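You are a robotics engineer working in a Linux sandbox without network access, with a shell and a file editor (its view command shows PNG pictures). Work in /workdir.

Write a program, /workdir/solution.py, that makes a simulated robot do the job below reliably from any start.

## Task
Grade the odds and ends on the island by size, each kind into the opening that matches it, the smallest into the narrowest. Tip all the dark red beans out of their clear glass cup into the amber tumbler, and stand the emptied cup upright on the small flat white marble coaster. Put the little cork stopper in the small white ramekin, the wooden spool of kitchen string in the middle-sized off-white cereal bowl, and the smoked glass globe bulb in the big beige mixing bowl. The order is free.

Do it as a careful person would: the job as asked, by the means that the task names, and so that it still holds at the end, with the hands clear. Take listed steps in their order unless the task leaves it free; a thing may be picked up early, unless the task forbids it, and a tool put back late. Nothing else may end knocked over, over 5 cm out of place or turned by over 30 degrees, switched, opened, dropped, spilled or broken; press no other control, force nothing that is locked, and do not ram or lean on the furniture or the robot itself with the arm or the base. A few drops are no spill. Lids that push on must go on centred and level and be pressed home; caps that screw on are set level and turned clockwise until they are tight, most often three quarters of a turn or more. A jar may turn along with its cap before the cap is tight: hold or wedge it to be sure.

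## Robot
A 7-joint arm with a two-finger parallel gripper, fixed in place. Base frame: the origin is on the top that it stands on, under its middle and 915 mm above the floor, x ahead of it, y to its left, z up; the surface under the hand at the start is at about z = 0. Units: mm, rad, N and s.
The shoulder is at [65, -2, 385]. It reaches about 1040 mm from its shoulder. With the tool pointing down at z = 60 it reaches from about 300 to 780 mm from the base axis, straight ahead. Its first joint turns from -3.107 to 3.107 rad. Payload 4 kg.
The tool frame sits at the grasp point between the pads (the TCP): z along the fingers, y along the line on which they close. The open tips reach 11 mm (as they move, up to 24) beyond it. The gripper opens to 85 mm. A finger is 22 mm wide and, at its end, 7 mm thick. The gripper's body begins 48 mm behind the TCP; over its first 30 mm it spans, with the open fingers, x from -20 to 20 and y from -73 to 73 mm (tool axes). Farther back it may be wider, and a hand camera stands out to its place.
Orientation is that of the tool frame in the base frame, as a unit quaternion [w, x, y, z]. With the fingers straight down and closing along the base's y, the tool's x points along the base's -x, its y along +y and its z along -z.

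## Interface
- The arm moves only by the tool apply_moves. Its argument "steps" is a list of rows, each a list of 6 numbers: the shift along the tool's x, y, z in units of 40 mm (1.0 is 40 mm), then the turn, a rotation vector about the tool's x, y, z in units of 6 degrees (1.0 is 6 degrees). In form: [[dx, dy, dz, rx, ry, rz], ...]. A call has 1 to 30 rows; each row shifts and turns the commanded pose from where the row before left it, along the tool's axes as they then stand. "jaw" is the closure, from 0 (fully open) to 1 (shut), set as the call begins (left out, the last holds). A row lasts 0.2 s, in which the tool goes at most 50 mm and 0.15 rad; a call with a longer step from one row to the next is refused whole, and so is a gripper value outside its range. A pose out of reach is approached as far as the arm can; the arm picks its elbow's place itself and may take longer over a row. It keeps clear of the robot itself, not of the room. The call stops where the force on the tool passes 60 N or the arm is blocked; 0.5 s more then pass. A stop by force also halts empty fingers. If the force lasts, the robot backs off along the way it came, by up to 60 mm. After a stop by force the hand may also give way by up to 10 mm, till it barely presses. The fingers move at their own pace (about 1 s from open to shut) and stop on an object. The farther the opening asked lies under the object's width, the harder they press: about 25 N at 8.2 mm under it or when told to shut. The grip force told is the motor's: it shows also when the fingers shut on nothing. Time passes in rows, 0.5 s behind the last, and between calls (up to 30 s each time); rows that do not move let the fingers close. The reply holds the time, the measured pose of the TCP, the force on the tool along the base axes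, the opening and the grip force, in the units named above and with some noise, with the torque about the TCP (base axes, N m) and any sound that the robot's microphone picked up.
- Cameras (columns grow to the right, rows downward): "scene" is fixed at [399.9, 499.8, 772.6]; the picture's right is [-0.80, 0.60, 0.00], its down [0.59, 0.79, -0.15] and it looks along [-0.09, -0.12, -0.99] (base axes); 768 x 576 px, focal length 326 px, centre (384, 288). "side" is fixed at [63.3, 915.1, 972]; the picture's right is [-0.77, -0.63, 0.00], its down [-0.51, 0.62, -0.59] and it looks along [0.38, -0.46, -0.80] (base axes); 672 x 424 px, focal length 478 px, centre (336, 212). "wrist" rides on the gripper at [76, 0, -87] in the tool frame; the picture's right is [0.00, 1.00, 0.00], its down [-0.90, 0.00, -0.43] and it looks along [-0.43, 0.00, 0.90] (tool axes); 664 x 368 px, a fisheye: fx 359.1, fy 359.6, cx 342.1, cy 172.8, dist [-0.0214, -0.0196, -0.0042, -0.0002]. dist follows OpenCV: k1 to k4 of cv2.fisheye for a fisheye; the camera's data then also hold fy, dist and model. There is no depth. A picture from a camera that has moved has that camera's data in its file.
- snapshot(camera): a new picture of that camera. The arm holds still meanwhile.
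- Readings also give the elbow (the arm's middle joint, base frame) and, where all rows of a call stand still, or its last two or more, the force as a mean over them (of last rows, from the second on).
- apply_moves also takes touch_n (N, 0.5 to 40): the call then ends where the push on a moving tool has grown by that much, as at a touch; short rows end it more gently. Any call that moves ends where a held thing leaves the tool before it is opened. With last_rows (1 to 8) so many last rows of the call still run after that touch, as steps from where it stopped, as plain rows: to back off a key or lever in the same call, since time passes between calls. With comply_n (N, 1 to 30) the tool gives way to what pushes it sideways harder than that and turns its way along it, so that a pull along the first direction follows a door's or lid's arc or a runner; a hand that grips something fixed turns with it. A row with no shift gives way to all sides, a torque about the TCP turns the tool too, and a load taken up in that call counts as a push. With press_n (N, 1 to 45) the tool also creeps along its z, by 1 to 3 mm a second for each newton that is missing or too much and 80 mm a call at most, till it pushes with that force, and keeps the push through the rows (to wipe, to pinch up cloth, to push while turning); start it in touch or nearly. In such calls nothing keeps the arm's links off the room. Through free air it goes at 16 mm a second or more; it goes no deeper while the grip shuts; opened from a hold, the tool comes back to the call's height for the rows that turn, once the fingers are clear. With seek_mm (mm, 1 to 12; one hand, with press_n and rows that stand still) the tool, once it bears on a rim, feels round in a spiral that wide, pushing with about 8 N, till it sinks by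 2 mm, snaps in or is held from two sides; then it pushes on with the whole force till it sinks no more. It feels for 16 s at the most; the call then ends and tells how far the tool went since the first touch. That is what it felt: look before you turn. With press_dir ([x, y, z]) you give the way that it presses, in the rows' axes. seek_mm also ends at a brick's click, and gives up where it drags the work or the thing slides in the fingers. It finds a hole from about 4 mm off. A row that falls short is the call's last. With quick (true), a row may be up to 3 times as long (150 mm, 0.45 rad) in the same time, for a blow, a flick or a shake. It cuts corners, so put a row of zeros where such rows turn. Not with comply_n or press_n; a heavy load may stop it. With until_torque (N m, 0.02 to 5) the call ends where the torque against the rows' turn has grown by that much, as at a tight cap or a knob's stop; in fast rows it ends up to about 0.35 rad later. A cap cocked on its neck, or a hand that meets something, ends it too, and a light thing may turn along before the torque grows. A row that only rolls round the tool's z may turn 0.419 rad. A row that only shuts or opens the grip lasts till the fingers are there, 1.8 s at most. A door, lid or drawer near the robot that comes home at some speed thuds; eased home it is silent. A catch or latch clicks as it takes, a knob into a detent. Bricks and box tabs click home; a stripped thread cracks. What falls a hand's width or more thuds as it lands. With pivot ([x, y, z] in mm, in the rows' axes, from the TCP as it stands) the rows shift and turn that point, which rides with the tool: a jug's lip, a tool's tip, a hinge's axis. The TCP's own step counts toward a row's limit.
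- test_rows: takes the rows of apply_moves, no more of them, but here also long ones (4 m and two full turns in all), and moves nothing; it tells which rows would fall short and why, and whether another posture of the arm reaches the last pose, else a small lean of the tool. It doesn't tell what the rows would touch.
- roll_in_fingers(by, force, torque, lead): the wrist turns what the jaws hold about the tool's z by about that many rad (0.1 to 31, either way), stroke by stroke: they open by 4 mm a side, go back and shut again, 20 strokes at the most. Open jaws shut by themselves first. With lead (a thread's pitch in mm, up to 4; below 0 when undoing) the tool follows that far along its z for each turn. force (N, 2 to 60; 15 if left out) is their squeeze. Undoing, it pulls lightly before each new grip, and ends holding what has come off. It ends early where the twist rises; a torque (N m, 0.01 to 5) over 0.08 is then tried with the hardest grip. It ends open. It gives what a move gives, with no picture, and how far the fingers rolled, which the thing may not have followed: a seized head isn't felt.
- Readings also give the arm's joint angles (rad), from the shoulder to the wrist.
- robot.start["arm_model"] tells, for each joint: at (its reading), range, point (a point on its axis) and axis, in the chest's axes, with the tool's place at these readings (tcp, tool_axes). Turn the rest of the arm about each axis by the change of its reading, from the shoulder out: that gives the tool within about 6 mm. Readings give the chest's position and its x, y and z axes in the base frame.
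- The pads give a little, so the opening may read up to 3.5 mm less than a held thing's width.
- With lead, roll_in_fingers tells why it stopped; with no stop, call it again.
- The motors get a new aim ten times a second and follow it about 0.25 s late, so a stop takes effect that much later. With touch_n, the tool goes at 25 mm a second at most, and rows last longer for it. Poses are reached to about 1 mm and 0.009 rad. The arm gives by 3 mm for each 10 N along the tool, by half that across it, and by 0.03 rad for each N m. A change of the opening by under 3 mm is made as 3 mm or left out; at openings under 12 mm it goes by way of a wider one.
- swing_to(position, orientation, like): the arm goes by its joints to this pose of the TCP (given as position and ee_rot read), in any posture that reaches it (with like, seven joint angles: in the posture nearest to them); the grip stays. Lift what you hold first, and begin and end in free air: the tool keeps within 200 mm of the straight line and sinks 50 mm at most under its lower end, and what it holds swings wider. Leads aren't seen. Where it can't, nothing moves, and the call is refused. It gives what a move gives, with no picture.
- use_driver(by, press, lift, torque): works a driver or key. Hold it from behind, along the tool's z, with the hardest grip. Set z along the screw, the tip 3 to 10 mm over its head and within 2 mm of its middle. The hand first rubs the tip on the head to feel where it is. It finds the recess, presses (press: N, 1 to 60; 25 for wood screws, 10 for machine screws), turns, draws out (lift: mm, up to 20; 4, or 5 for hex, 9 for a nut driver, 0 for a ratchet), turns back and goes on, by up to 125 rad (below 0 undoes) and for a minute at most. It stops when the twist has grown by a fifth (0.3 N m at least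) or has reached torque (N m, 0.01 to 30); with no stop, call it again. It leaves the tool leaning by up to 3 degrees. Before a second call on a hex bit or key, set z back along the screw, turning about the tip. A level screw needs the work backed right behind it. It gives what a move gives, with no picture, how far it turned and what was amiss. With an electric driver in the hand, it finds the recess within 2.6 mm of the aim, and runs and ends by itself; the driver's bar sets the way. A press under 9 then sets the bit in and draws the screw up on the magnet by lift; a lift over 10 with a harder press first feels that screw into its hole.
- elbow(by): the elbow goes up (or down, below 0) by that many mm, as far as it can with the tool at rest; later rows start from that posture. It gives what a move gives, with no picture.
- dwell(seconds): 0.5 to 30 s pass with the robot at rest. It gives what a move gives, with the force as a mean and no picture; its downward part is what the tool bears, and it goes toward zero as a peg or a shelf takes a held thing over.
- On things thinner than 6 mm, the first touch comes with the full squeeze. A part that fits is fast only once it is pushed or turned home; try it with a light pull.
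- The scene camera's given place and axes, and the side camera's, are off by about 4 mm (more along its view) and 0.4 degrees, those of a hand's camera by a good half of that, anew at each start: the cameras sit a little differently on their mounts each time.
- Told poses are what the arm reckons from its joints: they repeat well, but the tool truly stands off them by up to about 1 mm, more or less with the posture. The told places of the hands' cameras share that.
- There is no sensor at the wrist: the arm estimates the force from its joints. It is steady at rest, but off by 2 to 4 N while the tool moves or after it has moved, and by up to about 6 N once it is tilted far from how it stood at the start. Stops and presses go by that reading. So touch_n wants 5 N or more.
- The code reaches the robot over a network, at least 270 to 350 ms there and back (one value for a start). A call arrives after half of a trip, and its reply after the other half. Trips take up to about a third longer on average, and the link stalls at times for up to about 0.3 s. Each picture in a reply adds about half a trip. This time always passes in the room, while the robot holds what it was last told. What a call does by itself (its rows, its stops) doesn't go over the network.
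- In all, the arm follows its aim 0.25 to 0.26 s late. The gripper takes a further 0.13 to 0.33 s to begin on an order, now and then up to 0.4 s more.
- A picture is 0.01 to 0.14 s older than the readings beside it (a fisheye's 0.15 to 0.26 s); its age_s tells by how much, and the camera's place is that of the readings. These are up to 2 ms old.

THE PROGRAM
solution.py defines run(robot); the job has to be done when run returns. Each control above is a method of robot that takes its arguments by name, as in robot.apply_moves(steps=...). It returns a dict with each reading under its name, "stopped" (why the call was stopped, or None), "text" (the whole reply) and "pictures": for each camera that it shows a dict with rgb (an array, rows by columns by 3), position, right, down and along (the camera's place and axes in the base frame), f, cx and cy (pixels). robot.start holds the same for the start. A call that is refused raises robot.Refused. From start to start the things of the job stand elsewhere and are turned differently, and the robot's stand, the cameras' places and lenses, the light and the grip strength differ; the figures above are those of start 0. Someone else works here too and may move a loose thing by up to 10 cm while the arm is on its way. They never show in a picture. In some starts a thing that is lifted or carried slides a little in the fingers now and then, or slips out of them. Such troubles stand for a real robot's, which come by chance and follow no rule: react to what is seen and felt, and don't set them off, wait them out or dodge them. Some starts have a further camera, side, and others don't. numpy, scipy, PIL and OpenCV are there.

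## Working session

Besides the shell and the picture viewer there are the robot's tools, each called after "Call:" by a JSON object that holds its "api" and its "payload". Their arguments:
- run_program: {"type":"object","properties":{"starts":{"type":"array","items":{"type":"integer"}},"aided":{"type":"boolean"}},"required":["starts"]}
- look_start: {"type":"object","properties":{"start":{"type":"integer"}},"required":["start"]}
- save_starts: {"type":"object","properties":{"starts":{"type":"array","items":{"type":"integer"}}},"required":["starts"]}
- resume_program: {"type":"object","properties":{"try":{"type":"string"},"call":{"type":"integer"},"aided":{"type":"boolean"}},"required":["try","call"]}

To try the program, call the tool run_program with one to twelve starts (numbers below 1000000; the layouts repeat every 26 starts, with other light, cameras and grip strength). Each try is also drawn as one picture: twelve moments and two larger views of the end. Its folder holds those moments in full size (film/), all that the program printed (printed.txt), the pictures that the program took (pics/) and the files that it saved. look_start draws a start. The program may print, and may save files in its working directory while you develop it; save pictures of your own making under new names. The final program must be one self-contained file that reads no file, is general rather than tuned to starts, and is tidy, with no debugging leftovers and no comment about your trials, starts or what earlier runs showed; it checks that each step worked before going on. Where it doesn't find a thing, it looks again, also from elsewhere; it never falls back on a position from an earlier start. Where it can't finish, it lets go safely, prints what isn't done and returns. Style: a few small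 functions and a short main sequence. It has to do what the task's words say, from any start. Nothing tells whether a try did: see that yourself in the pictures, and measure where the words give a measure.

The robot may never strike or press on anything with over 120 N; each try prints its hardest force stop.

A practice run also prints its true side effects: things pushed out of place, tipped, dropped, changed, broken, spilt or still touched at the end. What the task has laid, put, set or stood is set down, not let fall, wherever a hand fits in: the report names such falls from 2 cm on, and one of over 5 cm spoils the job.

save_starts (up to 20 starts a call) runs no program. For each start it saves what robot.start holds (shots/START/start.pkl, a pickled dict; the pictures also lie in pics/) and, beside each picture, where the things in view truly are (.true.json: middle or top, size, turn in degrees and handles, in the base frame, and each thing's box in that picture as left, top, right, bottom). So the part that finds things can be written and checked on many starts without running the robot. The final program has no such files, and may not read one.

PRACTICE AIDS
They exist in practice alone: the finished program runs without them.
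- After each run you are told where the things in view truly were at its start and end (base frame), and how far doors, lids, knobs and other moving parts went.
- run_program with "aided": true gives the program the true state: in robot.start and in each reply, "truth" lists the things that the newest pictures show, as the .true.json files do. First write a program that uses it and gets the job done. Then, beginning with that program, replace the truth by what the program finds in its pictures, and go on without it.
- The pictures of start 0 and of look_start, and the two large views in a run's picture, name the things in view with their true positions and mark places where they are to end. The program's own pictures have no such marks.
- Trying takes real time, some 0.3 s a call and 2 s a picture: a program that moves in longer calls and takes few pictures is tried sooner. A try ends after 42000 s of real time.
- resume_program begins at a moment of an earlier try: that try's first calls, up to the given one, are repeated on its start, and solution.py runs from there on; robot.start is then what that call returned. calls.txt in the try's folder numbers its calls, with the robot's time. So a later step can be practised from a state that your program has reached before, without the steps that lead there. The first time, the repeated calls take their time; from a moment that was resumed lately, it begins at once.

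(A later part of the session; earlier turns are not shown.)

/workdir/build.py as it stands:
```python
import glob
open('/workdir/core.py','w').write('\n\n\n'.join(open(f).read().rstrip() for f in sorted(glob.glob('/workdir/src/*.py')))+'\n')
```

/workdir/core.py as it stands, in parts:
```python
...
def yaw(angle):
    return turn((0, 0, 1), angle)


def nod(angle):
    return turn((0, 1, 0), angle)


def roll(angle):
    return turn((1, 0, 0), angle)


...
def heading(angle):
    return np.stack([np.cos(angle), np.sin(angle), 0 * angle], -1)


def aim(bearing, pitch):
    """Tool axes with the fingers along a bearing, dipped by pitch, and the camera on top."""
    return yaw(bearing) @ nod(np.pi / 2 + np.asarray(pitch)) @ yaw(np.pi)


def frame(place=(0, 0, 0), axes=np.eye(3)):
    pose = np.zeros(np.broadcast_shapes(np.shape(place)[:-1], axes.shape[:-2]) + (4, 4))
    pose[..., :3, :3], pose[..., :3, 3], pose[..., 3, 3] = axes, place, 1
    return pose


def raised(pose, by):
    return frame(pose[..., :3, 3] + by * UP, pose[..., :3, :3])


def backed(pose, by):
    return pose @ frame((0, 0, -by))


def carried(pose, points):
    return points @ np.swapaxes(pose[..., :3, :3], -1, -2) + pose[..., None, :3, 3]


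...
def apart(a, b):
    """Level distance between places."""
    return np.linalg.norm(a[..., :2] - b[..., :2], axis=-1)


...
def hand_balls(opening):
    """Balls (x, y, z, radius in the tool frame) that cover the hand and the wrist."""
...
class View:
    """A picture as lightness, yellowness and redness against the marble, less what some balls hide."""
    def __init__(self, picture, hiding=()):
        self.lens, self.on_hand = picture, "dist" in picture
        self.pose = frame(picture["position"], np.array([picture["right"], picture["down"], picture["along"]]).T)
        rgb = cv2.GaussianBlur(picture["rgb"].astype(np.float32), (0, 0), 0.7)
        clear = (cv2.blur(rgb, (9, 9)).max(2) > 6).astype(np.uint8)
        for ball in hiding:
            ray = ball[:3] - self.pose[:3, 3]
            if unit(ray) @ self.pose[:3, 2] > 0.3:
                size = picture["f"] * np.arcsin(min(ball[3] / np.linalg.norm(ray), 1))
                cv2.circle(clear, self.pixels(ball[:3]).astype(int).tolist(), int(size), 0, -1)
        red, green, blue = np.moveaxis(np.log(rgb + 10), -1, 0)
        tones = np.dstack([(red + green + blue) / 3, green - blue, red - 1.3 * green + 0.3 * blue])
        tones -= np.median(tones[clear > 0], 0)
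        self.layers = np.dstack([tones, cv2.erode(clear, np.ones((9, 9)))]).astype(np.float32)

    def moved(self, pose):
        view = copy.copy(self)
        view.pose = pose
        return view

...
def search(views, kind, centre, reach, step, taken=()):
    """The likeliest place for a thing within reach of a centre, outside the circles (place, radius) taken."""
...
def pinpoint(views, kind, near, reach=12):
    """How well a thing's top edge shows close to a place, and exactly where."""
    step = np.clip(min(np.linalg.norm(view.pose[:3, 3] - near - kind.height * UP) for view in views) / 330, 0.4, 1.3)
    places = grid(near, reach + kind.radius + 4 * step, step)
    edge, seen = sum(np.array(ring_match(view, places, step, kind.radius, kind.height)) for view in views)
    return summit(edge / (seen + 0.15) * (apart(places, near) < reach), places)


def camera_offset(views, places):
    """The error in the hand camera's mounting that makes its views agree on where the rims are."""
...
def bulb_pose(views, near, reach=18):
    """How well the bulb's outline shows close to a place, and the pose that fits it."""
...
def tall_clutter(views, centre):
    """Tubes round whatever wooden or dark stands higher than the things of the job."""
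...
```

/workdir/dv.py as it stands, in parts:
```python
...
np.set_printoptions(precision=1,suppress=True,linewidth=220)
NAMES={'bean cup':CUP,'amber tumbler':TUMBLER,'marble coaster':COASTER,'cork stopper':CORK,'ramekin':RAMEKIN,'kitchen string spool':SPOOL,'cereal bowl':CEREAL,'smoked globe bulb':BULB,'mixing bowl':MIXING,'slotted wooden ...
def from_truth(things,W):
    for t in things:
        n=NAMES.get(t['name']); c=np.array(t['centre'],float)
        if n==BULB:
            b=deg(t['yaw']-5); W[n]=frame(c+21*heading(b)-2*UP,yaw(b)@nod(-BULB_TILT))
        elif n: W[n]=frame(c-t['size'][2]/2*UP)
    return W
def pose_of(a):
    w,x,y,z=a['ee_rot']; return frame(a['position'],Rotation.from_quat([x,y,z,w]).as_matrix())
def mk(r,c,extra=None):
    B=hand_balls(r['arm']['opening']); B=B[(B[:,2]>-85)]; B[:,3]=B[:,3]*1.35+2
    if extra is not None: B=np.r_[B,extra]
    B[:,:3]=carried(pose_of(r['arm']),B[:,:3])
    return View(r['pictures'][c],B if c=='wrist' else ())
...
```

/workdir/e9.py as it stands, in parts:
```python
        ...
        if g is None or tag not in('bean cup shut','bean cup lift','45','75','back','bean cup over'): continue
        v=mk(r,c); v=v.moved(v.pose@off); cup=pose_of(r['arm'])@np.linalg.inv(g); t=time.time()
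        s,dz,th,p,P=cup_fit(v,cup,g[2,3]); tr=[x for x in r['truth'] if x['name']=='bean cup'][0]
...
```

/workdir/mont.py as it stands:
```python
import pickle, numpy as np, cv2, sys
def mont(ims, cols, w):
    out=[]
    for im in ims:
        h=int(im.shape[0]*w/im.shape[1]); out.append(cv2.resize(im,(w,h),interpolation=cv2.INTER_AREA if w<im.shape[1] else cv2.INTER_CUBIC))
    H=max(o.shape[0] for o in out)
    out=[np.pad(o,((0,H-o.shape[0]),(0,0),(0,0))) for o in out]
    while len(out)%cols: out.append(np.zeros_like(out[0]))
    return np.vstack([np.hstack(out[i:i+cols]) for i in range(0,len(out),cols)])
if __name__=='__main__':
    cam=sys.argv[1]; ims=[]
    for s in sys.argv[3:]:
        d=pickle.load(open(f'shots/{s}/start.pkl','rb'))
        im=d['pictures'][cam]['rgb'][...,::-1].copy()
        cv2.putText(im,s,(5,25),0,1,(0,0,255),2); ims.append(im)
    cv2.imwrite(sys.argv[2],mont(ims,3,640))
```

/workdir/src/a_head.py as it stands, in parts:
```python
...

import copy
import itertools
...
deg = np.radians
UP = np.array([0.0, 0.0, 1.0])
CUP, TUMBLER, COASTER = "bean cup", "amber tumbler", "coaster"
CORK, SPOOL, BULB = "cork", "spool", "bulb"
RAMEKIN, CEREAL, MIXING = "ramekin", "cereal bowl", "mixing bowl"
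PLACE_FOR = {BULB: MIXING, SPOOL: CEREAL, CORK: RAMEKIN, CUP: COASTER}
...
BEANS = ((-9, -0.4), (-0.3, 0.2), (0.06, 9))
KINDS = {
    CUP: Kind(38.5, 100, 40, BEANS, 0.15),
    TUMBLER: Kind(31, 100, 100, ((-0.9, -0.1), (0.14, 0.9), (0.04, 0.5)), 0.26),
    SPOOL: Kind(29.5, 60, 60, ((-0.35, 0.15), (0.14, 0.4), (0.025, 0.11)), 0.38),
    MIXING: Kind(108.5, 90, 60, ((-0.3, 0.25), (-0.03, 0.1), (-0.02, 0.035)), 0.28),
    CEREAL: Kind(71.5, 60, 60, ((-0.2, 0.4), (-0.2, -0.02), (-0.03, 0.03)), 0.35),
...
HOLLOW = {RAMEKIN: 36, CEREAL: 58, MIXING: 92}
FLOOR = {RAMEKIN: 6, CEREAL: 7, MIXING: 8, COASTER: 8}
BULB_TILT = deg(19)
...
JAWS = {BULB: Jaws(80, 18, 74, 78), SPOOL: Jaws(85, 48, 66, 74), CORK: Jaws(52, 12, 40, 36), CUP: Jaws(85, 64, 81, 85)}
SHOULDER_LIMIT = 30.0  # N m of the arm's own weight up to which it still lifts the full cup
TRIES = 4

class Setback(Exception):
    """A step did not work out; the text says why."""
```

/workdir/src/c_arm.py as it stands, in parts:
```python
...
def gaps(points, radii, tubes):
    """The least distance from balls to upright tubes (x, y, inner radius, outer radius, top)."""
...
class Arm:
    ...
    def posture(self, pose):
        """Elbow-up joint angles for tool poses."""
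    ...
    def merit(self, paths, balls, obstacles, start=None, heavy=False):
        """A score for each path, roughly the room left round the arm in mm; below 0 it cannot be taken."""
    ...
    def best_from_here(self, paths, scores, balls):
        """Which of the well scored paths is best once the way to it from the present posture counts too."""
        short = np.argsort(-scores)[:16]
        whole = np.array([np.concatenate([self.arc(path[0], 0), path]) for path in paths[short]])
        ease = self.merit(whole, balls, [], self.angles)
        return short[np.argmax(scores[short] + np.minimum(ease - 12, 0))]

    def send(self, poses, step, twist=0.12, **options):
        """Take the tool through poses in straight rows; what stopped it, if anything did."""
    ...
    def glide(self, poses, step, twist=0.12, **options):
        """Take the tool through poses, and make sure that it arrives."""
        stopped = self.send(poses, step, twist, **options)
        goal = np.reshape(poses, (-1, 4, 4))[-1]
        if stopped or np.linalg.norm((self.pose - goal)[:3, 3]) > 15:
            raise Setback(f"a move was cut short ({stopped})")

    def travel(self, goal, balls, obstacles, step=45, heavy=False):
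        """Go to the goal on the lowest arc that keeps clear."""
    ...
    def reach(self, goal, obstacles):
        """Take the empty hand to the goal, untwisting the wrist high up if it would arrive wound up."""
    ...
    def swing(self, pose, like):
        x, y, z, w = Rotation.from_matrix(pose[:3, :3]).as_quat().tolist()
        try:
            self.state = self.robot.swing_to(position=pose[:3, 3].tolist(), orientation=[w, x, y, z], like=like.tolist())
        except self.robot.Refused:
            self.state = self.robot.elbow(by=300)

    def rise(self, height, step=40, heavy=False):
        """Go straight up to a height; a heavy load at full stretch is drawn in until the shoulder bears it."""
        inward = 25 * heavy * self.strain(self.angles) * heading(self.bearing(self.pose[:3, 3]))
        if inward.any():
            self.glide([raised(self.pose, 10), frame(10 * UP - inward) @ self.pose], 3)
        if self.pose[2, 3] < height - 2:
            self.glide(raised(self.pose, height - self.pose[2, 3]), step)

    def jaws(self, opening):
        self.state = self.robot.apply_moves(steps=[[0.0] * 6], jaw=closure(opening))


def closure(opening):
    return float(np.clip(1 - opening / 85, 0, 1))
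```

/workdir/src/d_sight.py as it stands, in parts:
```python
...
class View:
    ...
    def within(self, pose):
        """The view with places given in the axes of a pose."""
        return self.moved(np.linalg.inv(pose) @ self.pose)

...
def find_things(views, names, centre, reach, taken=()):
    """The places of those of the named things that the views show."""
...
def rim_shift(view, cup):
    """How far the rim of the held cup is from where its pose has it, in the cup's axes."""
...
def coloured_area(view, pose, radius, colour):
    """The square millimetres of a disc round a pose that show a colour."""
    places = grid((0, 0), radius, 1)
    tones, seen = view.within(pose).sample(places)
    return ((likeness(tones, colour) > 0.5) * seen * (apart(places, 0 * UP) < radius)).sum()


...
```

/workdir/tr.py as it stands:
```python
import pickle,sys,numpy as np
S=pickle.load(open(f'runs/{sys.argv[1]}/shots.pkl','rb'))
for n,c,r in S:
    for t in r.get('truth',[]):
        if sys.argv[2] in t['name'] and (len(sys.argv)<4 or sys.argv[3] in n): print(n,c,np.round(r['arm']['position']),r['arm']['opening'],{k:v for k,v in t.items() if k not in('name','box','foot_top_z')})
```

```bash
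cd /workdir; cat > src/e_scene.py <<'EOF'
# ---------------------------------------------------------------- the scene

# From where the island is looked over: bearing from the middle of the things, radius, height, pitch.
OUTLOOKS = [(turn_by, 450, 370, deg(70)) for turn_by in (-0.6, -0.2, 0.2, 0.6)]
OUTLOOKS += [(turn_by, 650, 330, deg(50)) for turn_by in (0.45, 0.15, -0.15, -0.45)]


class Scene:
    """Where the things stand, as they were last seen."""

    def __init__(self, arm):
        self.arm, self.mount = arm, np.eye(4)
        self.poses, self.clutter = {}, []
        self.filled = set()
        self.unmoved = set()

    def place(self, name):
        return self.poses[name][:3, 3] * (1, 1, 0)

    def circles(self, *skip):
        return [(self.place(name), KINDS[name].radius) for name in self.poses if name not in skip]

    def obstacles(self, *skip):
        tubes = list(self.clutter)
        for name in self.poses.keys() - set(skip):
            kind, (x, y, z) = KINDS[name], self.poses[name][:3, 3]
            if name == BULB:
                tubes += [(x, y, 0, 46, 90), (*carried(self.poses[name], np.array([(-72, 0, 0)]))[0, :2], 0, 26, 45)]
            elif name in self.filled:
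                tubes.append((x, y, 0, kind.radius + 1, kind.height + 8))
            else:
                tubes.append((x, y, HOLLOW.get(name, 0), kind.radius + 1, z + kind.height + 1))
        return tubes

    def look(self, load=()):
        """A view from the hand, without the fingers and the balls of a load."""
        fingers = [(x, y, z, 1.35 * radius + 2) for x, y, z, radius in hand_balls(self.arm.opening) if z > -85]
        hiding = np.array([*fingers, *load])
        hiding[:, :3] = carried(self.arm.pose, hiding[:, :3])
        view = View(self.arm.robot.snapshot(camera="wrist")["pictures"]["wrist"], hiding)
        return view.moved(view.pose @ self.mount)

    def fixed_views(self):
        robot = self.arm.robot
        cameras = [camera for camera in robot.start["pictures"] if camera != "wrist"]
        return [View(robot.snapshot(camera=camera)["pictures"][camera]) for camera in cameras]

    def middle_bearing(self, views):
        """The bearing of the middle of the things, from a rough search if they are not known yet."""
        places = [self.place(name) for name in self.poses]
        if len(places) < 5:
            ahead = self.arm.foot + 600 * heading(self.arm.bearing(self.arm.pose[:3, 3]))
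            places = [search(views, kind, ahead, 750, 5)[1] for name, kind in KINDS.items() if name != CORK]
        return np.median([self.arm.bearing(place) for place in places])

    def tour(self, bearing, farther):
        """Views of the island from each outlook that the empty hand gets to."""
        views = []
        for turn_by, radius, height, pitch in OUTLOOKS:
            place = self.arm.foot + (radius + farther) * heading(bearing + turn_by) + height * UP
            pose = frame(place, aim(bearing + turn_by, pitch))
            if not views:
                self.arm.rise(300)
                self.arm.swing(pose, self.arm.posture(pose))
            with contextlib.suppress(Setback):
                self.arm.travel(pose, hand_balls(85), self.obstacles())
                views.append(self.look())
        return views

    def survey(self, names, needed):
        """Look the island over for the named things, and again from elsewhere while a needed one is missing."""
        fixed, moving = self.fixed_views(), []
        bearing = self.middle_bearing(fixed + [self.look()])
        for shift, farther in ((0, 0), (0.35, 40), (-0.35, -60)):
            moving += self.tour(bearing + shift, farther)
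            fixed += self.fixed_views()
            centre = self.arm.foot + 620 * heading(bearing + shift)
            found = find_things(moving + fixed, names, centre, 620 + 400 * abs(shift))
            if found.keys() >= set(needed):
                break
        offset = camera_offset(moving, found)
        self.mount, moving = self.mount @ offset, [view.moved(view.pose @ offset) for view in moving]
        for name, place in found.items():
            self.settle(name, moving, place)
        self.clutter = tall_clutter(moving + fixed, self.arm.foot + 560 * heading(bearing), self.circles())
        for name in set(needed) - found.keys():
            self.poses.pop(name, None)

    def settle(self, name, views, near):
        """Note a thing's exact pose from views that show it near a place."""
        pose = bulb_pose(views, near)[1] if name == BULB else frame(pinpoint(views, KINDS[name], near)[1])
        self.unmoved.discard(name)
        if name in self.doubted and name in self.poses and np.abs(pose - self.poses[name]).max() < 6:
            self.unmoved.add(name)
        self.poses[name] = pose

    def look_round(self, name, balls, load=(), pitch=None):
        """Find one thing again from three sides above its last place."""
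        near, views = self.place(name), []
        pitch = deg(np.interp(apart(near, self.arm.foot), (300, 950), (85, 40))) if pitch is None else pitch
        above = frame(near + 80 * UP, aim(self.arm.bearing(near), pitch))
        for aside in (-150, 0, 150):
            with contextlib.suppress(Setback):
                self.arm.travel(above @ frame((55, aside, -190)), balls, self.obstacles(), 35)
                views.append(self.look(load))
        found = find_things(views + self.fixed_views(), [name], near, 160, self.circles(name))
        if not views or not found:
            raise Setback(f"the {name} is not to be seen")
        self.settle(name, views, found[name])

    def confirm(self, name, view, refine=True):
        """Make sure from a close view that a thing is still in its place, and note that place more exactly."""
        near = self.poses[name]
        if name == BULB:
            score, pose = bulb_pose([view], self.place(name))
            there = score > 0.25 and near[:3, 0] @ pose[:3, 0] > 0.96
        else:
            view = view.within(frame(near[2, 3] * UP))
            _, place = search([view], KINDS[name], self.place(name), 115, 2, self.circles(name, CUP, COASTER))
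            score, place = pinpoint([view], KINDS[name], place, 5)
            pose, there = frame(place + near[2, 3] * UP), score > 0.15
        if there and apart(pose[:3, 3], near[:3, 3]) < 13:
            self.poses[name] = pose if refine else near
        elif name not in self.unmoved:
            self.doubted.add(name)
            raise Setback(f"the {name} is not where it was")
EOF
sed -i 's/        self.unmoved = set()/        self.doubted, self.unmoved = set(), set()/' src/e_scene.py
sed -i 's/^import copy/import contextlib\nimport copy/' src/a_head.py
cat > src/f_plans.py <<'EOF'
# ---------------------------------------------------------------- plans

SLANTS = deg(np.arange(-90, 91, 10))
CUP_GRIPS = ((15, 45, 1), (20, 45, 0.5), (25, 48, 0), (30, 48, 0), (35, 55, 1), (40, 60, 2), (45, 65, 3), (55, 75, 5))


def load_balls(name, grip):
    """Balls in the tool frame that cover a held thing."""
    around = heading(np.arange(8) * np.pi / 4)
    if name == BULB:
        points = np.r_[36 * around, [(0, 0, -36), (0, 0, 36), (-60, 0, 0), (-88, 0, 0)]]
    else:
        radius, height = KINDS[name][:2]
        points = np.concatenate([(radius - 8) * around + z * UP for z in (8, height / 2, height - 8)])
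    return np.c_[carried(np.linalg.inv(grip), points), np.full(len(points), 9)]


def grips(name):
    """Ways to hold a thing: the tool's pose in the thing's axes, and what that way costs."""
    if name == CUP:
        return [(frame((-2, 0, height), aim(0, deg(pitch))), cost) for pitch, height, cost in CUP_GRIPS]
    if name != BULB:
        height, back = (23, 11) if name == CORK else (40, 0)
        return [(backed(frame(height * UP, aim(0, deg(pitch))), back), abs(pitch - 75) / 10) for pitch in range(40, 91, 10)]
    ways = []
    for lean, tip in itertools.product((-6, 2, 10, 18), range(-20, 21, 4)):
        grip = frame((-50, 0, 0), roll(deg(tip)) @ aim(0, deg(90 + lean)))
        lying = frame(KINDS[BULB].height * UP, nod(-BULB_TILT)) @ grip
        corners = carried(lying, np.array([(x, y, 0) for x in (-11, 11) for y in (-47, 47)]))
        depth = min((corners[:, 2].min() - 3) / -lying[2, 2], 13)
        if depth > 4:
            ways.append((backed(grip, 18 - depth), (13 - depth) / 2 + abs(lean - 2) / 8))
    return ways


def pick_options(arm, scene, name, grip):
    """The poses in which a thing can be taken with a grip, and their scores."""
    if name == BULB:
        goals, costs = (scene.poses[name] @ grip)[None], 0
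    else:
        goals, costs = frame(scene.poses[name][:3, 3], yaw(arm.bearing(scene.place(name)) + SLANTS)) @ grip, 2 * abs(SLANTS)
    paths = np.stack([*(backed(goals, by) for by in (150, 100, 50, 0)), raised(goals, 60), raised(goals, 120)], 1)
    return goals, arm.merit(paths, hand_balls(JAWS[name].wide), scene.obstacles(name, COASTER), heavy=name == CUP) - costs


def rest_options(arm, scene, name, grip):
    """The paths on which a held thing can be set down in its place, and their scores."""
    target = PLACE_FOR[name]
    floor, bearing = scene.place(target) + FLOOR[target] * UP, arm.bearing(scene.place(target))
    if name == BULB:
        slants, tilts = (values.ravel() for values in np.meshgrid(deg(np.arange(-150, 151, 15)), (18, 12, 6)))
        level = roll(-np.arctan2(grip[1, 2], -grip[2, 2]))
        rests = frame(floor, yaw(bearing + slants)) @ frame((28, 0, KINDS[BULB].height), nod(-deg(tilts)) @ level)
        costs = abs(slants) + (18 - tilts) / 3
    else:
        rests, costs = frame(floor, yaw(bearing + SLANTS)), 2 * abs(SLANTS)
    goals = rests @ grip
    paths = np.stack([raised(goals, 120), raised(goals, 60), goals, backed(goals, 50), backed(goals, 110)], 1)
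    return paths, arm.merit(paths, hand_balls(JAWS[name].release), scene.obstacles(name, COASTER), heavy=name == CUP) - costs


def pour_path(tumbler, grip, way, tilts):
    """Tool poses that tilt the cup with its lip just over the tumbler, a little short of its middle.

    The way is the lip's bearing on the cup, and the bearing in which the beans run out.
    """
    (side, toward), tilts = way, deg(tilts)
    axes = yaw(toward) @ nod(tilts) @ yaw(-side)
    heights = KINDS[TUMBLER].height + 8 + np.maximum(45 / np.tan(tilts), 0)
    lip = tumbler - 10 * heading(toward) + heights[:, None] * UP
    return frame(lip - axes @ (KINDS[CUP].radius * heading(side) + KINDS[CUP].height * UP), axes) @ grip


def pour_options(arm, scene, grip):
    """The ways in which the cup can be tipped over the tumbler, their paths and their scores."""
    tumbler = scene.place(TUMBLER)
    sides, slants = (values.ravel() for values in np.meshgrid(deg([-90, -78, -65, -50, 50, 65, 78, 90]), SLANTS))
    ways = np.c_[sides, arm.bearing(tumbler) + slants + sides]
    paths = np.array([pour_path(tumbler, grip, way, [45, 72, 72, 88, 104, 118, 132]) for way in ways])
    paths[:, :2] = raised(paths[:, :2], 50)
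    cup = load_balls(CUP, grip)
    room = gaps(carried(paths, cup[:, :3]), cup[:, 3], scene.obstacles(CUP, TUMBLER)).min(-1)
    scores = np.minimum(arm.merit(paths, hand_balls(75), scene.obstacles(CUP), heavy=True), room)
    return ways, paths, scores - 1.5 * abs(slants) - 2 * abs(abs(sides) - deg(80))


def plan_pick(arm, scene, name):
    """The grip that suits the whole of a thing's journey best, and the pose in which to take it."""
    plans = []
    for grip, cost in grips(name):
        goals, scores = pick_options(arm, scene, name, grip)
        if scores.max() > -15:
            stages = [scores.max(), rest_options(arm, scene, name, grip)[1].max()]
            if name == CUP:
                stages.append(pour_options(arm, scene, grip)[2].max())
            plans.append((min(stages) + 0.3 * np.mean(stages) - cost, grip, goals[scores.argmax()]))
    score, grip, goal = max(plans, key=lambda plan: plan[0], default=(-np.inf, None, None))
    if score < -20:
        raise Setback(f"there is no room to handle the {name}")
    return grip, goal
EOF
cat > src/g_job.py <<'EOF'
# ---------------------------------------------------------------- the job

class Job:
    """The steps of the job, and what they have come to so far."""

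    def __init__(self, robot):
        self.arm = Arm(robot)
        self.scene = Scene(self.arm)
        self.held, self.grip, self.origin = None, None, None
        self.left = list(PLACE_FOR)
        self.poured, self.in_doubt = False, True

    def load(self):
        return load_balls(self.held, self.grip)

    def balls(self):
        return np.r_[hand_balls(self.arm.opening), self.load()]

    def carry(self, goal):
        self.arm.travel(goal, self.balls(), self.scene.obstacles(), 35, heavy=self.held == CUP)
        self.check_hold()

    def check_hold(self):
        if not JAWS[self.held].least < self.arm.opening < JAWS[self.held].most:
            raise Setback(f"the {self.held} is not in the fingers")

    def follow_rim(self, view):
        """Note how far the cup has slid in the fingers."""
        self.grip = frame(-rim_shift(view, self.arm.pose @ np.linalg.inv(self.grip))) @ self.grip

    def find(self, name):
        """Look for what the next steps with a thing need, unless it is known."""
        scene, pouring = self.scene, name == CUP and not self.poured
        if self.held:
            pitch = np.arcsin(-self.grip[2, 2]) if name == CUP else None
            scene.look_round(TUMBLER if pouring else PLACE_FOR[name], self.balls(), self.load(), pitch)
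            return
        needed = {name, PLACE_FOR[name], *[TUMBLER] * pouring}
        if (self.in_doubt or needed - scene.poses.keys()) and not (name == CUP and self.poured):
            scene.survey([other for other in KINDS if other not in PLACE_FOR or other in self.left], needed)
        for missing in needed - scene.poses.keys():
            raise Setback(f"the {missing} is not to be seen")
        if name == BULB:
            scene.look_round(BULB, hand_balls(85))

    def pick(self, name):
        arm, scene = self.arm, self.scene
        grip, goal = plan_pick(arm, scene, name)
        hold = np.linalg.inv(scene.poses[name]) @ goal
        arm.reach(backed(goal, 150), scene.obstacles())
        scene.confirm(name, scene.look())
        arm.glide(backed(scene.poses[name] @ hold, 65), 30, jaw=closure(JAWS[name].wide))
        scene.confirm(name, scene.look(), refine=name != BULB)
        arm.glide(scene.poses[name] @ hold, 12, touch_n=12)
        if name != BULB:
            scene.confirm(name, scene.look(), refine=False)
        arm.jaws(0)
        if not JAWS[name].least < arm.opening < JAWS[name].most:
            arm.jaws(JAWS[name].wide)
            raise Setback(f"the fingers did not close on the {name}")
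        self.held, self.grip, self.origin = name, grip, arm.pose
        del scene.poses[name]
        arm.rise(arm.pose[2, 3] + 130, 10 if name == CUP else 20, heavy=name == CUP)
        self.check_hold()

    def pour(self):
        arm, scene = self.arm, self.scene
        ways, paths, scores = pour_options(arm, scene, self.grip)
        way = ways[arm.best_from_here(paths, scores, self.balls())]

        def path(tilts):
            return pour_path(scene.place(TUMBLER), self.grip, way, tilts)

        def take_aim():
            view = scene.look()
            self.follow_rim(view)
            scene.confirm(TUMBLER, view)

        self.carry(raised(path([45])[0], 50))
        try:
            arm.glide(raised(path([54, 63, 72]), 50), 12, 0.05)
            take_aim()
            arm.glide(path([72]), 8, touch_n=8)
            take_aim()
            arm.glide(path(np.arange(73, 87)), 3)
            take_aim()
            arm.glide(path(np.arange(86.5, 132.1, 0.5)), 3)
            arm.robot.dwell(seconds=1.5)
            self.check_hold()
            self.poured = True
        finally:
            tilt = np.degrees(np.arccos((arm.pose @ np.linalg.inv(self.grip))[2, 2]))
            back = path(np.linspace(max(tilt, 45), 45, 7))
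            arm.send([raised(pose, by) for pose, by in zip(back[1:], (5, 15, 30, 50, 50, 50))], 15, 0.08)

    def set_down(self, goal):
        """Lower the held thing until it touches, let go of it and draw back."""
        arm, name = self.arm, self.held
        for _ in range(3):
            height = arm.pose[2, 3]
            touched = arm.send(raised(goal, -28), 2, touch_n=5)
            if not touched or arm.pose[2, 3] < goal[2, 3] + 12 or height - arm.pose[2, 3] < 4:
                break
        self.check_hold()
        if not touched:
            raise Setback(f"the {name} found nothing to stand on")
        self.let_go()

    def let_go(self):
        self.arm.jaws(JAWS[self.held].release)
        self.held = None
        self.arm.send([backed(self.arm.pose, 50), backed(self.arm.pose, 120)], 20)

    def put(self, name):
        arm, scene, target = self.arm, self.scene, PLACE_FOR[name]
        paths, scores = rest_options(arm, scene, name, self.grip)
        goal = paths[arm.best_from_here(paths, scores, self.balls()), 2]
        rest = np.linalg.inv(scene.poses[target]) @ goal @ np.linalg.inv(self.grip)
        self.carry(raised(goal, 120))
        scene.confirm(target, scene.look(() if name == CUP else self.load()), refine=name != BULB)
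        arm.glide(raised(scene.poses[target] @ rest @ self.grip, 40), 20, touch_n=10)
        if name != BULB:
            view = scene.look(() if name == CUP else self.load())
            scene.confirm(target, view)
        if name == CUP:
            self.follow_rim(view)
            self.check_empty(view)
        goal = scene.poses[target] @ rest @ self.grip
        arm.glide(raised(goal, 30), 10)
        self.set_down(goal)

    def check_empty(self, view):
        floor = self.arm.pose @ np.linalg.inv(self.grip) @ frame(6 * UP)
        if coloured_area(view, floor, 35, BEANS) > 10:
            self.poured = False
            raise Setback("there are still beans in the cup")

    def check_placed(self, name):
        scene, target = self.scene, PLACE_FOR[name]
        view, kind, floor = scene.look(), KINDS[name], frame(scene.place(target) + FLOOR[target] * UP)
        if name == CUP:
            score, place = pinpoint([view.within(floor)], kind, 0 * UP, 35)
            if score < 0.2:
                raise Setback("the cup does not stand on the coaster")
            scene.poses[CUP] = floor @ frame(place)
            if np.linalg.norm(place) > 14:
                raise Setback("the cup stands over the coaster's edge")
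        elif coloured_area(view, raised(floor, kind.level), HOLLOW[target], kind.colour) < 0.6 * kind.radius ** 2:
            raise Setback(f"the {name} is not in the {target}")
        scene.filled.add(target)
        self.left.remove(name)

    def draw_clear(self):
        """After a setback, take the hand up out of the way, and open it if it is empty."""
        arm = self.arm
        if self.held and arm.opening < JAWS[self.held].least:
            self.held = None
        if not self.held and arm.pose[2, 3] < 150:
            arm.send(backed(arm.pose, 90), 20)
        with contextlib.suppress(Setback):
            arm.rise(230, 15, heavy=self.held == CUP)
        if not self.held:
            arm.jaws(85)

    def put_back(self):
        """Set a thing that cannot be taken to its place down where it came from."""
        with contextlib.suppress(Setback):
            self.carry(raised(self.origin, 120))
        self.arm.send(raised(self.arm.pose, self.origin[2, 3] - self.arm.pose[2, 3] - 20), 4, touch_n=6)
        self.let_go()

    def see_to(self, name):
        """Take one thing to its place, with a fresh look and a new try after each setback."""
        for _ in range(TRIES):
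            try:
                self.find(name)
                self.in_doubt = False
                if not self.held:
                    self.pick(name)
                if name == CUP and not self.poured:
                    self.pour()
                self.put(name)
                self.check_placed(name)
                return
            except Setback as setback:
                print(f"{name}: {setback}")
                self.in_doubt = True
                self.draw_clear()
        if self.held:
            self.put_back()


def run(robot):
    job = Job(robot)
    for name in 2 * list(PLACE_FOR):
        if name in job.left:
            job.see_to(name)
    job.draw_clear()
    if not job.poured:
        print(f"not done: the beans are not all in the {TUMBLER}")
    for name in job.left:
        print(f"not done: the {name} is not in its place ({PLACE_FOR[name]})")
EOF
sed -i 's/^TRIES = 4/TRIES = 5/' src/a_head.py; python build.py; wc core.py
cat > e12.py <<'EOF'
from dv import *
import types,collections
rng=np.random.default_rng(0)
ST={'kitchen string spool':(SPOOL,CEREAL),'cork stopper':(CORK,RAMEKIN),'bean cup':(CUP,COASTER),'smoked globe bulb':(BULB,MIXING)}
R=collections.defaultdict(list)
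for run in sorted(glob.glob('runs/008_*')):
    S=pickle.load(open(f'{run}/shots.pkl','rb')); V,W=views(run); H=[v for v in V if v.on_hand]
    off=camera_offset(H,{n:W[n][:3,3]*[1,1,0] for n in KINDS})
    for tag,c,r in S:
        if c!='wrist' or tag=='survey': continue
        from_truth(r['truth'],W)
        a,_,st=tag.rpartition(' '); n=None; load=None
        if a in ST: n=ST[a][0] if st in('hover','pre','at') else ST[a][1] if st in('over','down','away') else None
        elif tag in('75','90'): n=TUMBLER
        if a in ST and st=='shut': g=np.linalg.inv(W[ST[a][0]])@pose_of(r['arm'])
        if not n or (n==BULB and st=='at'): continue
        if st in('over','down') and n!=COASTER: load=load_balls(ST[a][0],g)
        v=mk(r,c,load); v=v.moved(v.pose@off)
        if st=='away':
            m=ST[a][0]; fl=frame(W[n][:3,3]*[1,1,0]+FLOOR[n]*UP)
            R[m,'in'].append(f'{coloured_area(v,raised(fl,KINDS[m].level),HOLLOW[n],KINDS[m].colour)/KINDS[m].radius**2:.1f}' if m!=CUP else '%.2f %s'%pinpoint([v.within(fl)],KINDS[CUP],0*UP,35)+f'{apart(W[CUP][:3,3],W[n][:3,3]):.0f}'); continue
        def ok(shift):
            sc=Scene(None); sc.poses={k:frame(W[k][:3,3]*[1,1,0]) for k in(TUMBLER,COASTER,MIXING,CEREAL,RAMEKIN)}; sc.poses[n]=frame(shift)@W[n]; sc.poses[n][2,3]*=n==BULB
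            try: sc.confirm(n,v); return apart(sc.place(n),W[n][:3,3])
            except Setback: return None
        e=ok([2,-2,0]); f=sum(ok(rng.uniform(25,100)*heading(rng.uniform(0,7))) is not None for k in range(2 if n==BULB else 5))
        R[n,st].append(('-' if e is None else f'{e:.0f}')+'!'*f)
for k in R: print(k,*R[k])
EOF
python e12.py
```

```text
 1001  5965 48027 core.py
('bulb', 'hover') 3 4 6 3 3 4
('bulb', 'pre') 4 5 6 1 3 2
('mixing bowl', 'over') 2 - 5 2 1 1
('mixing bowl', 'down') 9 - - 10 5 8
('bulb', 'in') 2.1 2.0 2.0 0.0 1.9 2.0
('spool', 'hover') 1 2 1 1 1 1 1
('spool', 'pre') 1 2 1 1 - 1 0
('spool', 'at') 0 2 1 1 1 1
('cereal bowl', 'over') 1 1 4 2 1 1
('cereal bowl', 'down') 3 2 3 1 2 0
('spool', 'in') 3.1 3.2 3.1 3.1 3.1 3.1
('cork', 'hover') 1 1 2 1 1 1
('cork', 'pre') 1 1 2 1 1 0
('cork', 'at') - 2 2 0 1 -
('ramekin', 'over') 1 0 3 2 1 1
('ramekin', 'down') - 11 4 8 10 5
('cork', 'in') 3.5 3.5 4.5 3.5 3.4 3.5
('bean cup', 'hover') 4 3 2 2 2 3
('bean cup', 'pre') 2 2 3 1 2 2
('bean cup', 'at') 3 3 - 2 -! 4
('amber tumbler', '75') 1 - 3 1 2 -
('amber tumbler', '90') 7 - 3 1 3 -
('coaster', 'over') 3 1 2 1 1 1
('coaster', 'down') 3 2 2 1 1 1
('bean cup', 'in') 0.45 [-1.1 -1.1  0. ]2 0.44 [-0.6  0.6  0. ]1 0.49 [2.2 4.8 0. ]2 0.38 [ 8.4 11.4  0. ]13 0.56 [6.8 2.3 0. ]7 0.45 [2.5 1.9 0. ]2
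```

```bash
cd /workdir; python - <<'EOF'
s=open('src/e_scene.py').read()
a=s.index('            view = view.within(frame(near[2, 3] * UP))'); b=s.index('        if there and')
s=s[:a]+'''            view = view.within(frame(near[2, 3] * UP))
            score, place = pinpoint([view], KINDS[name], self.place(name), 14)
            _, likeliest = search([view], KINDS[name], place, 115, 2, self.circles(name, CUP, COASTER))
            pose, there = frame(place + near[2, 3] * UP), score > (0.2 if apart(likeliest, place) < 12 else 0.55)
'''+s[b:]
open('src/e_scene.py','w').write(s)
s=open('src/g_job.py').read()
s=s.replace('''        if name != BULB:
            scene.confirm(name, scene.look(), refine=False)
''','')
s=s.replace("scene.look(() if name == CUP else self.load())","scene.look()")
open('src/g_job.py','w').write(s)
s=open('e12.py').read()
s=s.replace("v=mk(r,c,load)","v=mk(r,c)")
open('e12.py','w').write(s)
EOF
python build.py; python e12.py; python tr.py 008_start21 bulb away; df -h /workdir | tail -1; du -sh runs
cat > dev.py <<'EOF'
import sys,os,pickle,time,traceback
sys.path.insert(0,'/workdir')
import core
from core import *
NAMES={'bean cup':CUP,'amber tumbler':TUMBLER,'marble coaster':COASTER,'cork stopper':CORK,'ramekin':RAMEKIN,'kitchen string spool':SPOOL,'cereal bowl':CEREAL,'smoked globe bulb':BULB,'mixing bowl':MIXING}
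np.set_printoptions(precision=1,suppress=True,linewidth=200)
class Spy:
    def __init__(s,robot): s.r=robot; s.start=robot.start; s.Refused=robot.Refused; s.shots=[]; s.T={}; s.job=None; s.n=0; s.last=robot.start; s.note(robot.start)
    def note(s,r):
        for t in r.get('truth',[]):
            n=NAMES.get(t['name'])
            if not n: continue
            if n in s.T and not(s.job and s.job.held==n) and np.linalg.norm(np.subtract(t['centre'],s.T[n]['centre']))>4 and n!=getattr(s,'was',None): print('  MOVED',n,s.T[n]['centre'],t['centre'],t.get('tilt'),'tcp',s.last['position'])
            s.T[n]=t
        s.was=s.job and s.job.held
    def __getattr__(s,k):
        f=getattr(s.r,k)
        def g(**kw):
            s.n+=1
            try: r=f(**kw)
            except s.r.Refused as e: print('  REFUSED',k,str(e)[:150]); raise
            if k=='snapshot':
                who=[fr.name+str(fr.lineno) for fr in traceback.extract_stack()[:-1] if 'core' in fr.filename][-2]
                r['arm']={a:b for a,b in s.last.items() if a not in('pictures','truth')}; s.shots.append((f'{s.n} {who}',kw['camera'],r))
            else:
                if r.get('stopped') and 'touch' not in str(r['stopped']): print('  STOP',s.n,str(r['stopped'])[:160],r['position'],r['force'])
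                for l in r['text'].split('\n'):
                    if 'sound' in l or 'heard' in l or 'thud' in l: print('  SOUND',s.n,l[:120])
                s.last=r
            s.note(r); return r
        return g
def true_place(spy,n):
    t=spy.T.get(n)
    if t is None: return None
    c=np.array(t['centre'],float)
    return c+(18*heading(deg(t['yaw']+3)) if n==BULB else 0)
def run(robot,hook=None):
    sys.stdout=open('log.txt','w',buffering=1); spy=Spy(robot); t0=time.time()
    def wrap(cls,name,after):
        f=getattr(cls,name)
        def g(self,*a,**k):
            r=f(self,*a,**k); after(self,r,*a,**k); return r
        setattr(cls,name,g)
    def err(sc,n):
        p=true_place(spy,n); return '' if p is None or n not in sc.poses else round(float(apart(p,sc.place(n))))
    wrap(Job,'__init__',lambda j,r,*a: setattr(spy,'job',j))
    wrap(Scene,'survey',lambda sc,r,*a: print('survey',spy.n,{n[:4]:err(sc,n) for n in sc.poses},len(sc.clutter),sc.mount[:3,3]))
    wrap(Scene,'look_round',lambda sc,r,n,*a: print(' round',spy.n,n,err(sc,n)))
    wrap(Scene,'confirm',lambda sc,r,n,*a,**k: print(' ok',spy.n,n,err(sc,n)))
    wrap(Arm,'jaws',lambda a,r,o: print(' jaws',spy.n,o,a.opening))
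    wrap(Job,'pick',lambda j,r,n: print('picked',spy.n,n,j.arm.opening,'pitch',round(np.degrees(np.arcsin(-j.origin[2,2]))),j.arm.angles))
    wrap(Job,'pour',lambda j,r: print('poured',spy.n,j.arm.angles))
    wrap(Job,'check_placed',lambda j,r,n: print('placed',spy.n,n,spy.last['t'],spy.T.get(n,{}).get('tilt'),round(float(apart(true_place(spy,n),true_place(spy,PLACE_FOR[n])))) if n in spy.T else ''))
    f0=core.rim_shift
    def rs(*a): r=f0(*a); print(' rim',spy.n,r); return r
    core.rim_shift=rs
    f1=core.coloured_area
    def ca(*a): r=f1(*a); print(' area',spy.n,round(r)); return r
    core.coloured_area=ca
    f2=Job.set_down
    def sd(j,goal):
        f=j.let_go
        def lg(): print(' touch',spy.n,(j.arm.pose-goal)[:3,3],j.arm.opening); f()
        j.let_go=lg
        try: f2(j,goal)
        finally: del j.let_go
    Job.set_down=sd
    f3=Arm.merit
    def me(a,paths,*x,**k):
        r=f3(a,paths,*x,**k); who=traceback.extract_stack()[-2].name
        if who in('travel','best_from_here') and r.max()<5: print('  low',who,spy.n,round(r.max(),1))
        return r
    Arm.merit=me
    if hook: hook(spy)
    try: core.run(spy)
    except Exception: traceback.print_exc(file=sys.stdout); raise
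    finally:
        print('end',spy.last['t'],round(time.time()-t0))
        for _,c,r in spy.shots:
            p=r['pictures'][c]; r['pictures']={c:{**p,'rgb':cv2.imencode('.jpg',p['rgb'][...,::-1],[1,97])[1]}}
        pickle.dump(spy.shots,open('shots.pkl','wb'))
EOF
cat > solution.py <<'EOF'
import sys
sys.path.insert(0,'/workdir')
from dev import run
EOF
```

```text
('bulb', 'hover') 3 4 6 3 3 4
('bulb', 'pre') 4 5 6 1 3 2
('mixing bowl', 'over') 2 -! 10 1 1 1
('mixing bowl', 'down') 8 - - 6 9 7
('bulb', 'in') 2.1 2.0 2.0 0.0 1.9 2.0
('spool', 'hover') 1 2 1 1 1 1 1
('spool', 'pre') 1 2 1 1 - 1 0
('spool', 'at') 0 2 1 0 1 1
('cereal bowl', 'over') 1 1 4 2 1 1
('cereal bowl', 'down') 3 2 3 1 2 0
('spool', 'in') 3.1 3.2 3.1 3.1 3.1 3.1
('cork', 'hover') 1 1 2 1 1 1
('cork', 'pre') 1 1 2 1 1 0
('cork', 'at') 1 2 2 0 1 0
('ramekin', 'over') 1 1 3 2 1 1
('ramekin', 'down') 3 2 2 1 1 1
('cork', 'in') 3.5 3.5 4.5 3.5 3.4 3.5
('bean cup', 'hover') 4 3 2 2 2 3
('bean cup', 'pre') 2 2 3 1 2 2
('bean cup', 'at') 3 3 - 2 2 4
('amber tumbler', '75') 1 - 3 1 2 -
('amber tumbler', '90') 2 - 3 1 3 -
('coaster', 'over') 3 1 2 1 1 1
('coaster', 'down') 3 2 2 1 1 1
('bean cup', 'in') 0.45 [-1.1 -1.1  0. ]2 0.44 [-0.6  0.6  0. ]1 0.49 [2.2 4.8 0. ]2 0.38 [ 8.4 11.4  0. ]13 0.56 [6.8 2.3 0. ]7 0.45 [2.5 1.9 0. ]2
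smoked globe bulb away wrist [293. 289. 166.] 78.3 {'centre': [241.0, 679.0, 46.0], 'size': [141.0, 88.0, 93.0], 'yaw': -12.0, 'tilt': 29}
smoked globe bulb away scene [293. 289. 166.] 78.3 {'centre': [241.0, 679.0, 46.0], 'size': [141.0, 88.0, 93.0], 'yaw': -12.0, 'tilt': 29}
kitchen string spool away wrist [416. 117. 175.] 74.3 {'centre': [241.0, 679.0, 46.0], 'size': [141.0, 88.0, 93.0], 'yaw': -12.0, 'tilt': 29}
kitchen string spool away scene [416. 117. 175.] 74.3 {'centre': [241.0, 679.0, 46.0], 'size': [141.0, 88.0, 93.0], 'yaw': -12.0, 'tilt': 29}
cork stopper away wrist [536. 230. 163.] 35.9 {'centre': [241.0, 679.0, 46.0], 'size': [141.0, 88.0, 93.0], 'yaw': -12.0, 'tilt': 29}
cork stopper away scene [536. 230. 163.] 35.9 {'centre': [241.0, 679.0, 46.0], 'size': [141.0, 88.0, 93.0], 'yaw': -12.0, 'tilt': 29}
bean cup away wrist [497. 570. 125.] 85.3 {'centre': [241.0, 679.0, 46.0], 'size': [141.0, 88.0, 93.0], 'yaw': -12.0, 'tilt': 29}
bean cup away scene [497. 570. 125.] 85.3 {'centre': [241.0, 679.0, 46.0], 'size': [141.0, 88.0, 93.0], 'yaw': -12.0, 'tilt': 29}
/dev/vda        252G  2.9G   79G   4% /
1.3G	runs
```

Call:
{"api": "run_program", "payload": {"starts": [5,21], "aided": true}}

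```text
start 5: the program ran to its end; ended at 268 s after 114 calls; force stops 0; side effects: none; picture: runs/013_start5/film.png
truly, at the start (base frame, mm): bean cup middle [746.0, 570.0, 50.0], turned -138.0 degrees; amber tumbler middle [494.0, 150.0, 50.0], turned -143.0 degrees; marble coaster middle [747.0, 431.0, 4.0], turned 36.0 degrees; cork stopper middle [513.0, 295.0, 17.0], turned -32.0 degrees; ramekin middle [595.0, 93.0, 20.0], turned 153.0 degrees; kitchen string spool middle [542.0, 430.0, 30.0], turned 176.0 degrees; cereal bowl middle [392.0, 9.0, 30.0], turned -148.0 degrees; smoked globe bulb middle [339.0, 623.0, 44.0], turned -40.0 degrees; mixing bowl middle [336.0, 276.0, 45.0], turned -50.0 degrees
truly, at the end (base frame, mm): bean cup middle [746.0, 431.0, 58.0], turned -170.0 degrees; amber tumbler middle [494.0, 150.0, 50.0], turned -143.0 degrees; marble coaster middle [748.0, 431.0, 4.0], turned 36.0 degrees; cork stopper middle [595.0, 95.0, 24.0], turned -54.0 degrees; ramekin middle [595.0, 93.0, 20.0], turned 153.0 degrees; kitchen string spool middle [392.0, 10.0, 37.0], turned 135.0 degrees; cereal bowl middle [392.0, 9.0, 30.0], turned -148.0 degrees; smoked globe bulb middle [342.0, 285.0, 51.0], turned 68.0 degrees; mixing bowl middle [336.0, 276.0, 45.0], turned -50.0 degrees
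truly, parts that move: baking cabinet right drawer slides from 0 (shut) to 460 (open) mm: 0 at the start, 0 to 0 on the way, 0 at the end

start 21: the program ran to its end; ended at 262 s after 114 calls; force stops 0; side effects: none; picture: runs/013_start21/film.png
truly, at the start (base frame, mm): bean cup middle [637.0, 785.0, 50.0], turned 43.0 degrees; amber tumbler middle [599.0, 353.0, 50.0], turned -35.0 degrees; marble coaster middle [567.0, 661.0, 4.0], turned 79.0 degrees; cork stopper middle [677.0, 393.0, 17.0], turned 129.0 degrees; ramekin middle [558.0, 240.0, 20.0], turned -39.0 degrees; kitchen string spool middle [474.0, 455.0, 30.0], turned -24.0 degrees; cereal bowl middle [437.0, 124.0, 30.0], turned -121.0 degrees; smoked globe bulb middle [230.0, 684.0, 44.0], turned -31.0 degrees; mixing bowl middle [310.0, 312.0, 45.0], turned 42.0 degrees
truly, at the end (base frame, mm): bean cup middle [568.0, 663.0, 58.0], turned 42.0 degrees; amber tumbler middle [599.0, 353.0, 50.0], turned -35.0 degrees; marble coaster middle [567.0, 661.0, 4.0], turned 79.0 degrees; cork stopper middle [558.0, 241.0, 24.0], turned 91.0 degrees; ramekin middle [558.0, 240.0, 20.0], turned -39.0 degrees; kitchen string spool middle [438.0, 125.0, 37.0], turned -73.0 degrees; cereal bowl middle [437.0, 124.0, 30.0], turned -121.0 degrees; smoked globe bulb middle [318.0, 315.0, 51.0], turned 53.0 degrees; mixing bowl middle [310.0, 312.0, 45.0], turned 42.0 degrees
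truly, parts that move: baking cabinet right drawer slides from 0 (shut) to 460 (open) mm: 0 at the start, 0 to 0 on the way, 0 at the end
```

```bash
cd /workdir; cat runs/013_start5/log.txt; tr '\n' '|' < runs/013_start21/log.txt
```

```text
survey 23 {'bean': 1, 'ambe': 1, 'spoo': 2, 'mixi': 2, 'cere': 1, 'rame': 1, 'coas': 1, 'bulb': 1, 'cork': 2} 221 [1.2 1.3 2.7]
 round 32 bulb 2
 ok 35 bulb 3
 ok 37 bulb 3
 jaws 39 0 63.9
picked 40 bulb 58.0 pitch 78 [ 1.4  1.1  0.4  0.8 -0.2  1.2 -2. ]
 ok 42 mixing bowl 2
  STOP 45 stopped in row 16: the force on the tool changed by as much as was asked; the commanded pose now lies on the row's line, as far along as the tool got [323.6, 258.4, 43.4] [-0.4, -0.3, 1.8]
 touch 45 [-0.3 -0.2  3.9] 55.2
 jaws 46 78 78.1
 area 48 4020
placed 48 bulb 100.6 21 29
 ok 50 spool 2
 ok 52 spool 2
 jaws 54 0 60.1
picked 55 spool 60.1 pitch 80 [ 0.6  0.9 -0.3  1.3  0.3  0.8 -0.2]
 ok 57 cereal bowl 1
 ok 59 cereal bowl 2
  STOP 61 stopped in row 16: the force on the tool changed by as much as was asked; the commanded pose now lies on the row's line, as far along as the tool got [390.3, 10.2, 47.2] [-0.7, 0.0, 0.3]
 touch 61 [0.5 0.4 0.2] 60.1
 jaws 62 74 74.4
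 area 64 2687
placed 64 spool 135.2 0 1
 ok 66 cork 2
 ok 68 cork 2
 jaws 70 0 23.9
picked 71 cork 23.9 pitch 90 [ 0.4  0.8 -0.3  1.5  0.3  0.9 -0.2]
 ok 73 ramekin 2
 ok 75 ramekin 2
  STOP 77 stopped in row 19: the force on the tool changed by as much as was asked; the commanded pose now lies on the row's line, as far along as the tool got [594.0, 93.7, 37.9] [-0.1, 0.4, 1.9]
 touch 77 [ 0.8 -0.2 -2.1] 23.9
 jaws 78 36 36.9
 area 80 463
placed 80 cork 167.8 0 2
 ok 82 bean cup 3
 ok 84 bean cup 1
 jaws 86 0 75.3
picked 87 bean cup 74.7 pitch 25 [ 0.8  1.2  0.2  1.2  0.1 -0.4 -0.3]
 rim 91 [ 1.7  1.3 -2. ]
 ok 91 amber tumbler 2
 rim 93 [-0.8  0.2  0. ]
 ok 93 amber tumbler 2
 rim 95 [0.3 0.8 0. ]
 ok 95 amber tumbler 2
poured 101 [ 1.2  0.8  0.3  2.2  1.1  0.8 -1.9]
 ok 104 coaster 1
 ok 106 coaster 1
 rim 106 [-1.2 -0.5  2. ]
 area 106 0
  STOP 108 stopped in row 18: the force on the tool changed by as much as was asked; the commanded pose now lies on the row's line, as far along as the tool got [743.4, 429.6, 57.2] [0.2, 0.5, 0.6]
 touch 108 [-0.3  0.4  1.2] 74.4
 jaws 109 85 85.2
placed 111 bean cup 262.3 0 2
 jaws 114 85 85.2
end 267.9 898
survey 23 {'bean': 3, 'ambe': 1, 'spoo': 1, 'mixi': 2, 'cere': 1, 'rame': 0, 'coas': 1, 'bulb': 3, 'cork': 1} 150 [ 0.6  2.4 -1.6]| round 32 bulb 2| ok 35 bulb 3| ok 37 bulb 3| jaws 39 0 65.5|picked 40 bulb 65.5 pitch 78 [ 1.5  1.2  0.3  0.6 -0.1  1.3 -2. ]| ok 42 mixing bowl 2|  STOP 45 stopped in row 17: the force on the tool changed by as much as was asked; the commanded pose now lies on the row's line, as far along as the tool got [295.4, 297.2, 39.9] [2.8, -0.2, 2.9]| touch 45 [0.2 0.1 0.4] 64.9| jaws 46 78 78.3| area 48 4086|placed 48 bulb 97.8 21 25| ok 50 spool 1| ok 52 spool 1| jaws 54 0 60.1|picked 55 spool 60.1 pitch 80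 [ 0.6  0.9 -0.4  1.4  0.3  0.8  0.1]| ok 57 cereal bowl 1| ok 59 cereal bowl 2|  STOP 61 stopped in row 17: the force on the tool changed by as much as was asked; the commanded pose now lies on the row's line, as far along as the tool got [436.6, 124.8, 48.2] [2.3, 2.3, 3.7]| touch 61 [1.1 0.7 1.2] 60.1| jaws 62 74 74.3| area 64 2764|placed 64 spool 130.4 0 1| ok 66 cork 1| ok 68 cork 1| jaws 70 0 23.9|picked 71 cork 23.9 pitch 80 [ 0.4  1.2 -0.4  0.7  0.3  1.1  0.5]| ok 73 ramekin 1| ok 75 ramekin 0|  STOP 77 stopped in row 18: the force on the tool changed by as much as was asked; the commanded pose now lies on the row's line, as far along as the tool got [556.8, 238.9, 39.2] [2.2, 1.7, 3.6]| touch 77 [ 0.9 -0.3 -0.6] 23.9| jaws 78 36 35.9| area 80 457|placed 80 cork 162.4 0 1| ok 82 bean cup 2| ok 84 bean cup 1| jaws 86 0 73.9|picked 88 bean cup 73.9 pitch 25 [ 1.   1.3  0.1  1.   0.2 -0.3 -0.3]| rim 92 [1.1 0.6 0. ]| ok 92 amber tumbler 1| rim 94 [-2.8  0.2  2. ]| ok 94 amber tumbler 1| rim 96 [-0.1 -0.3 -2. ]| ok 96 amber tumbler 1|poured 102 [ 0.9  0.8  0.3  2.1 -0.6 -0.6  0.8]| ok 104 coaster 2| ok 106 coaster 2| rim 106 [-1.1  0.4  2. ]| area 106 0|  STOP 108 stopped in row 18: the force on the tool changed by as much as was asked; the commanded pose now lies on the row's line, as far along as the tool got [566.3, 659.2, 56.2] [2.0, 1.1, 2.2]| touch 108 [-0.6 -0.1  2.2] 73.9| jaws 109 85 85.3|placed 111 bean cup 256.0 0 2| jaws 114 85 85.3|end 261.4 924|
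```

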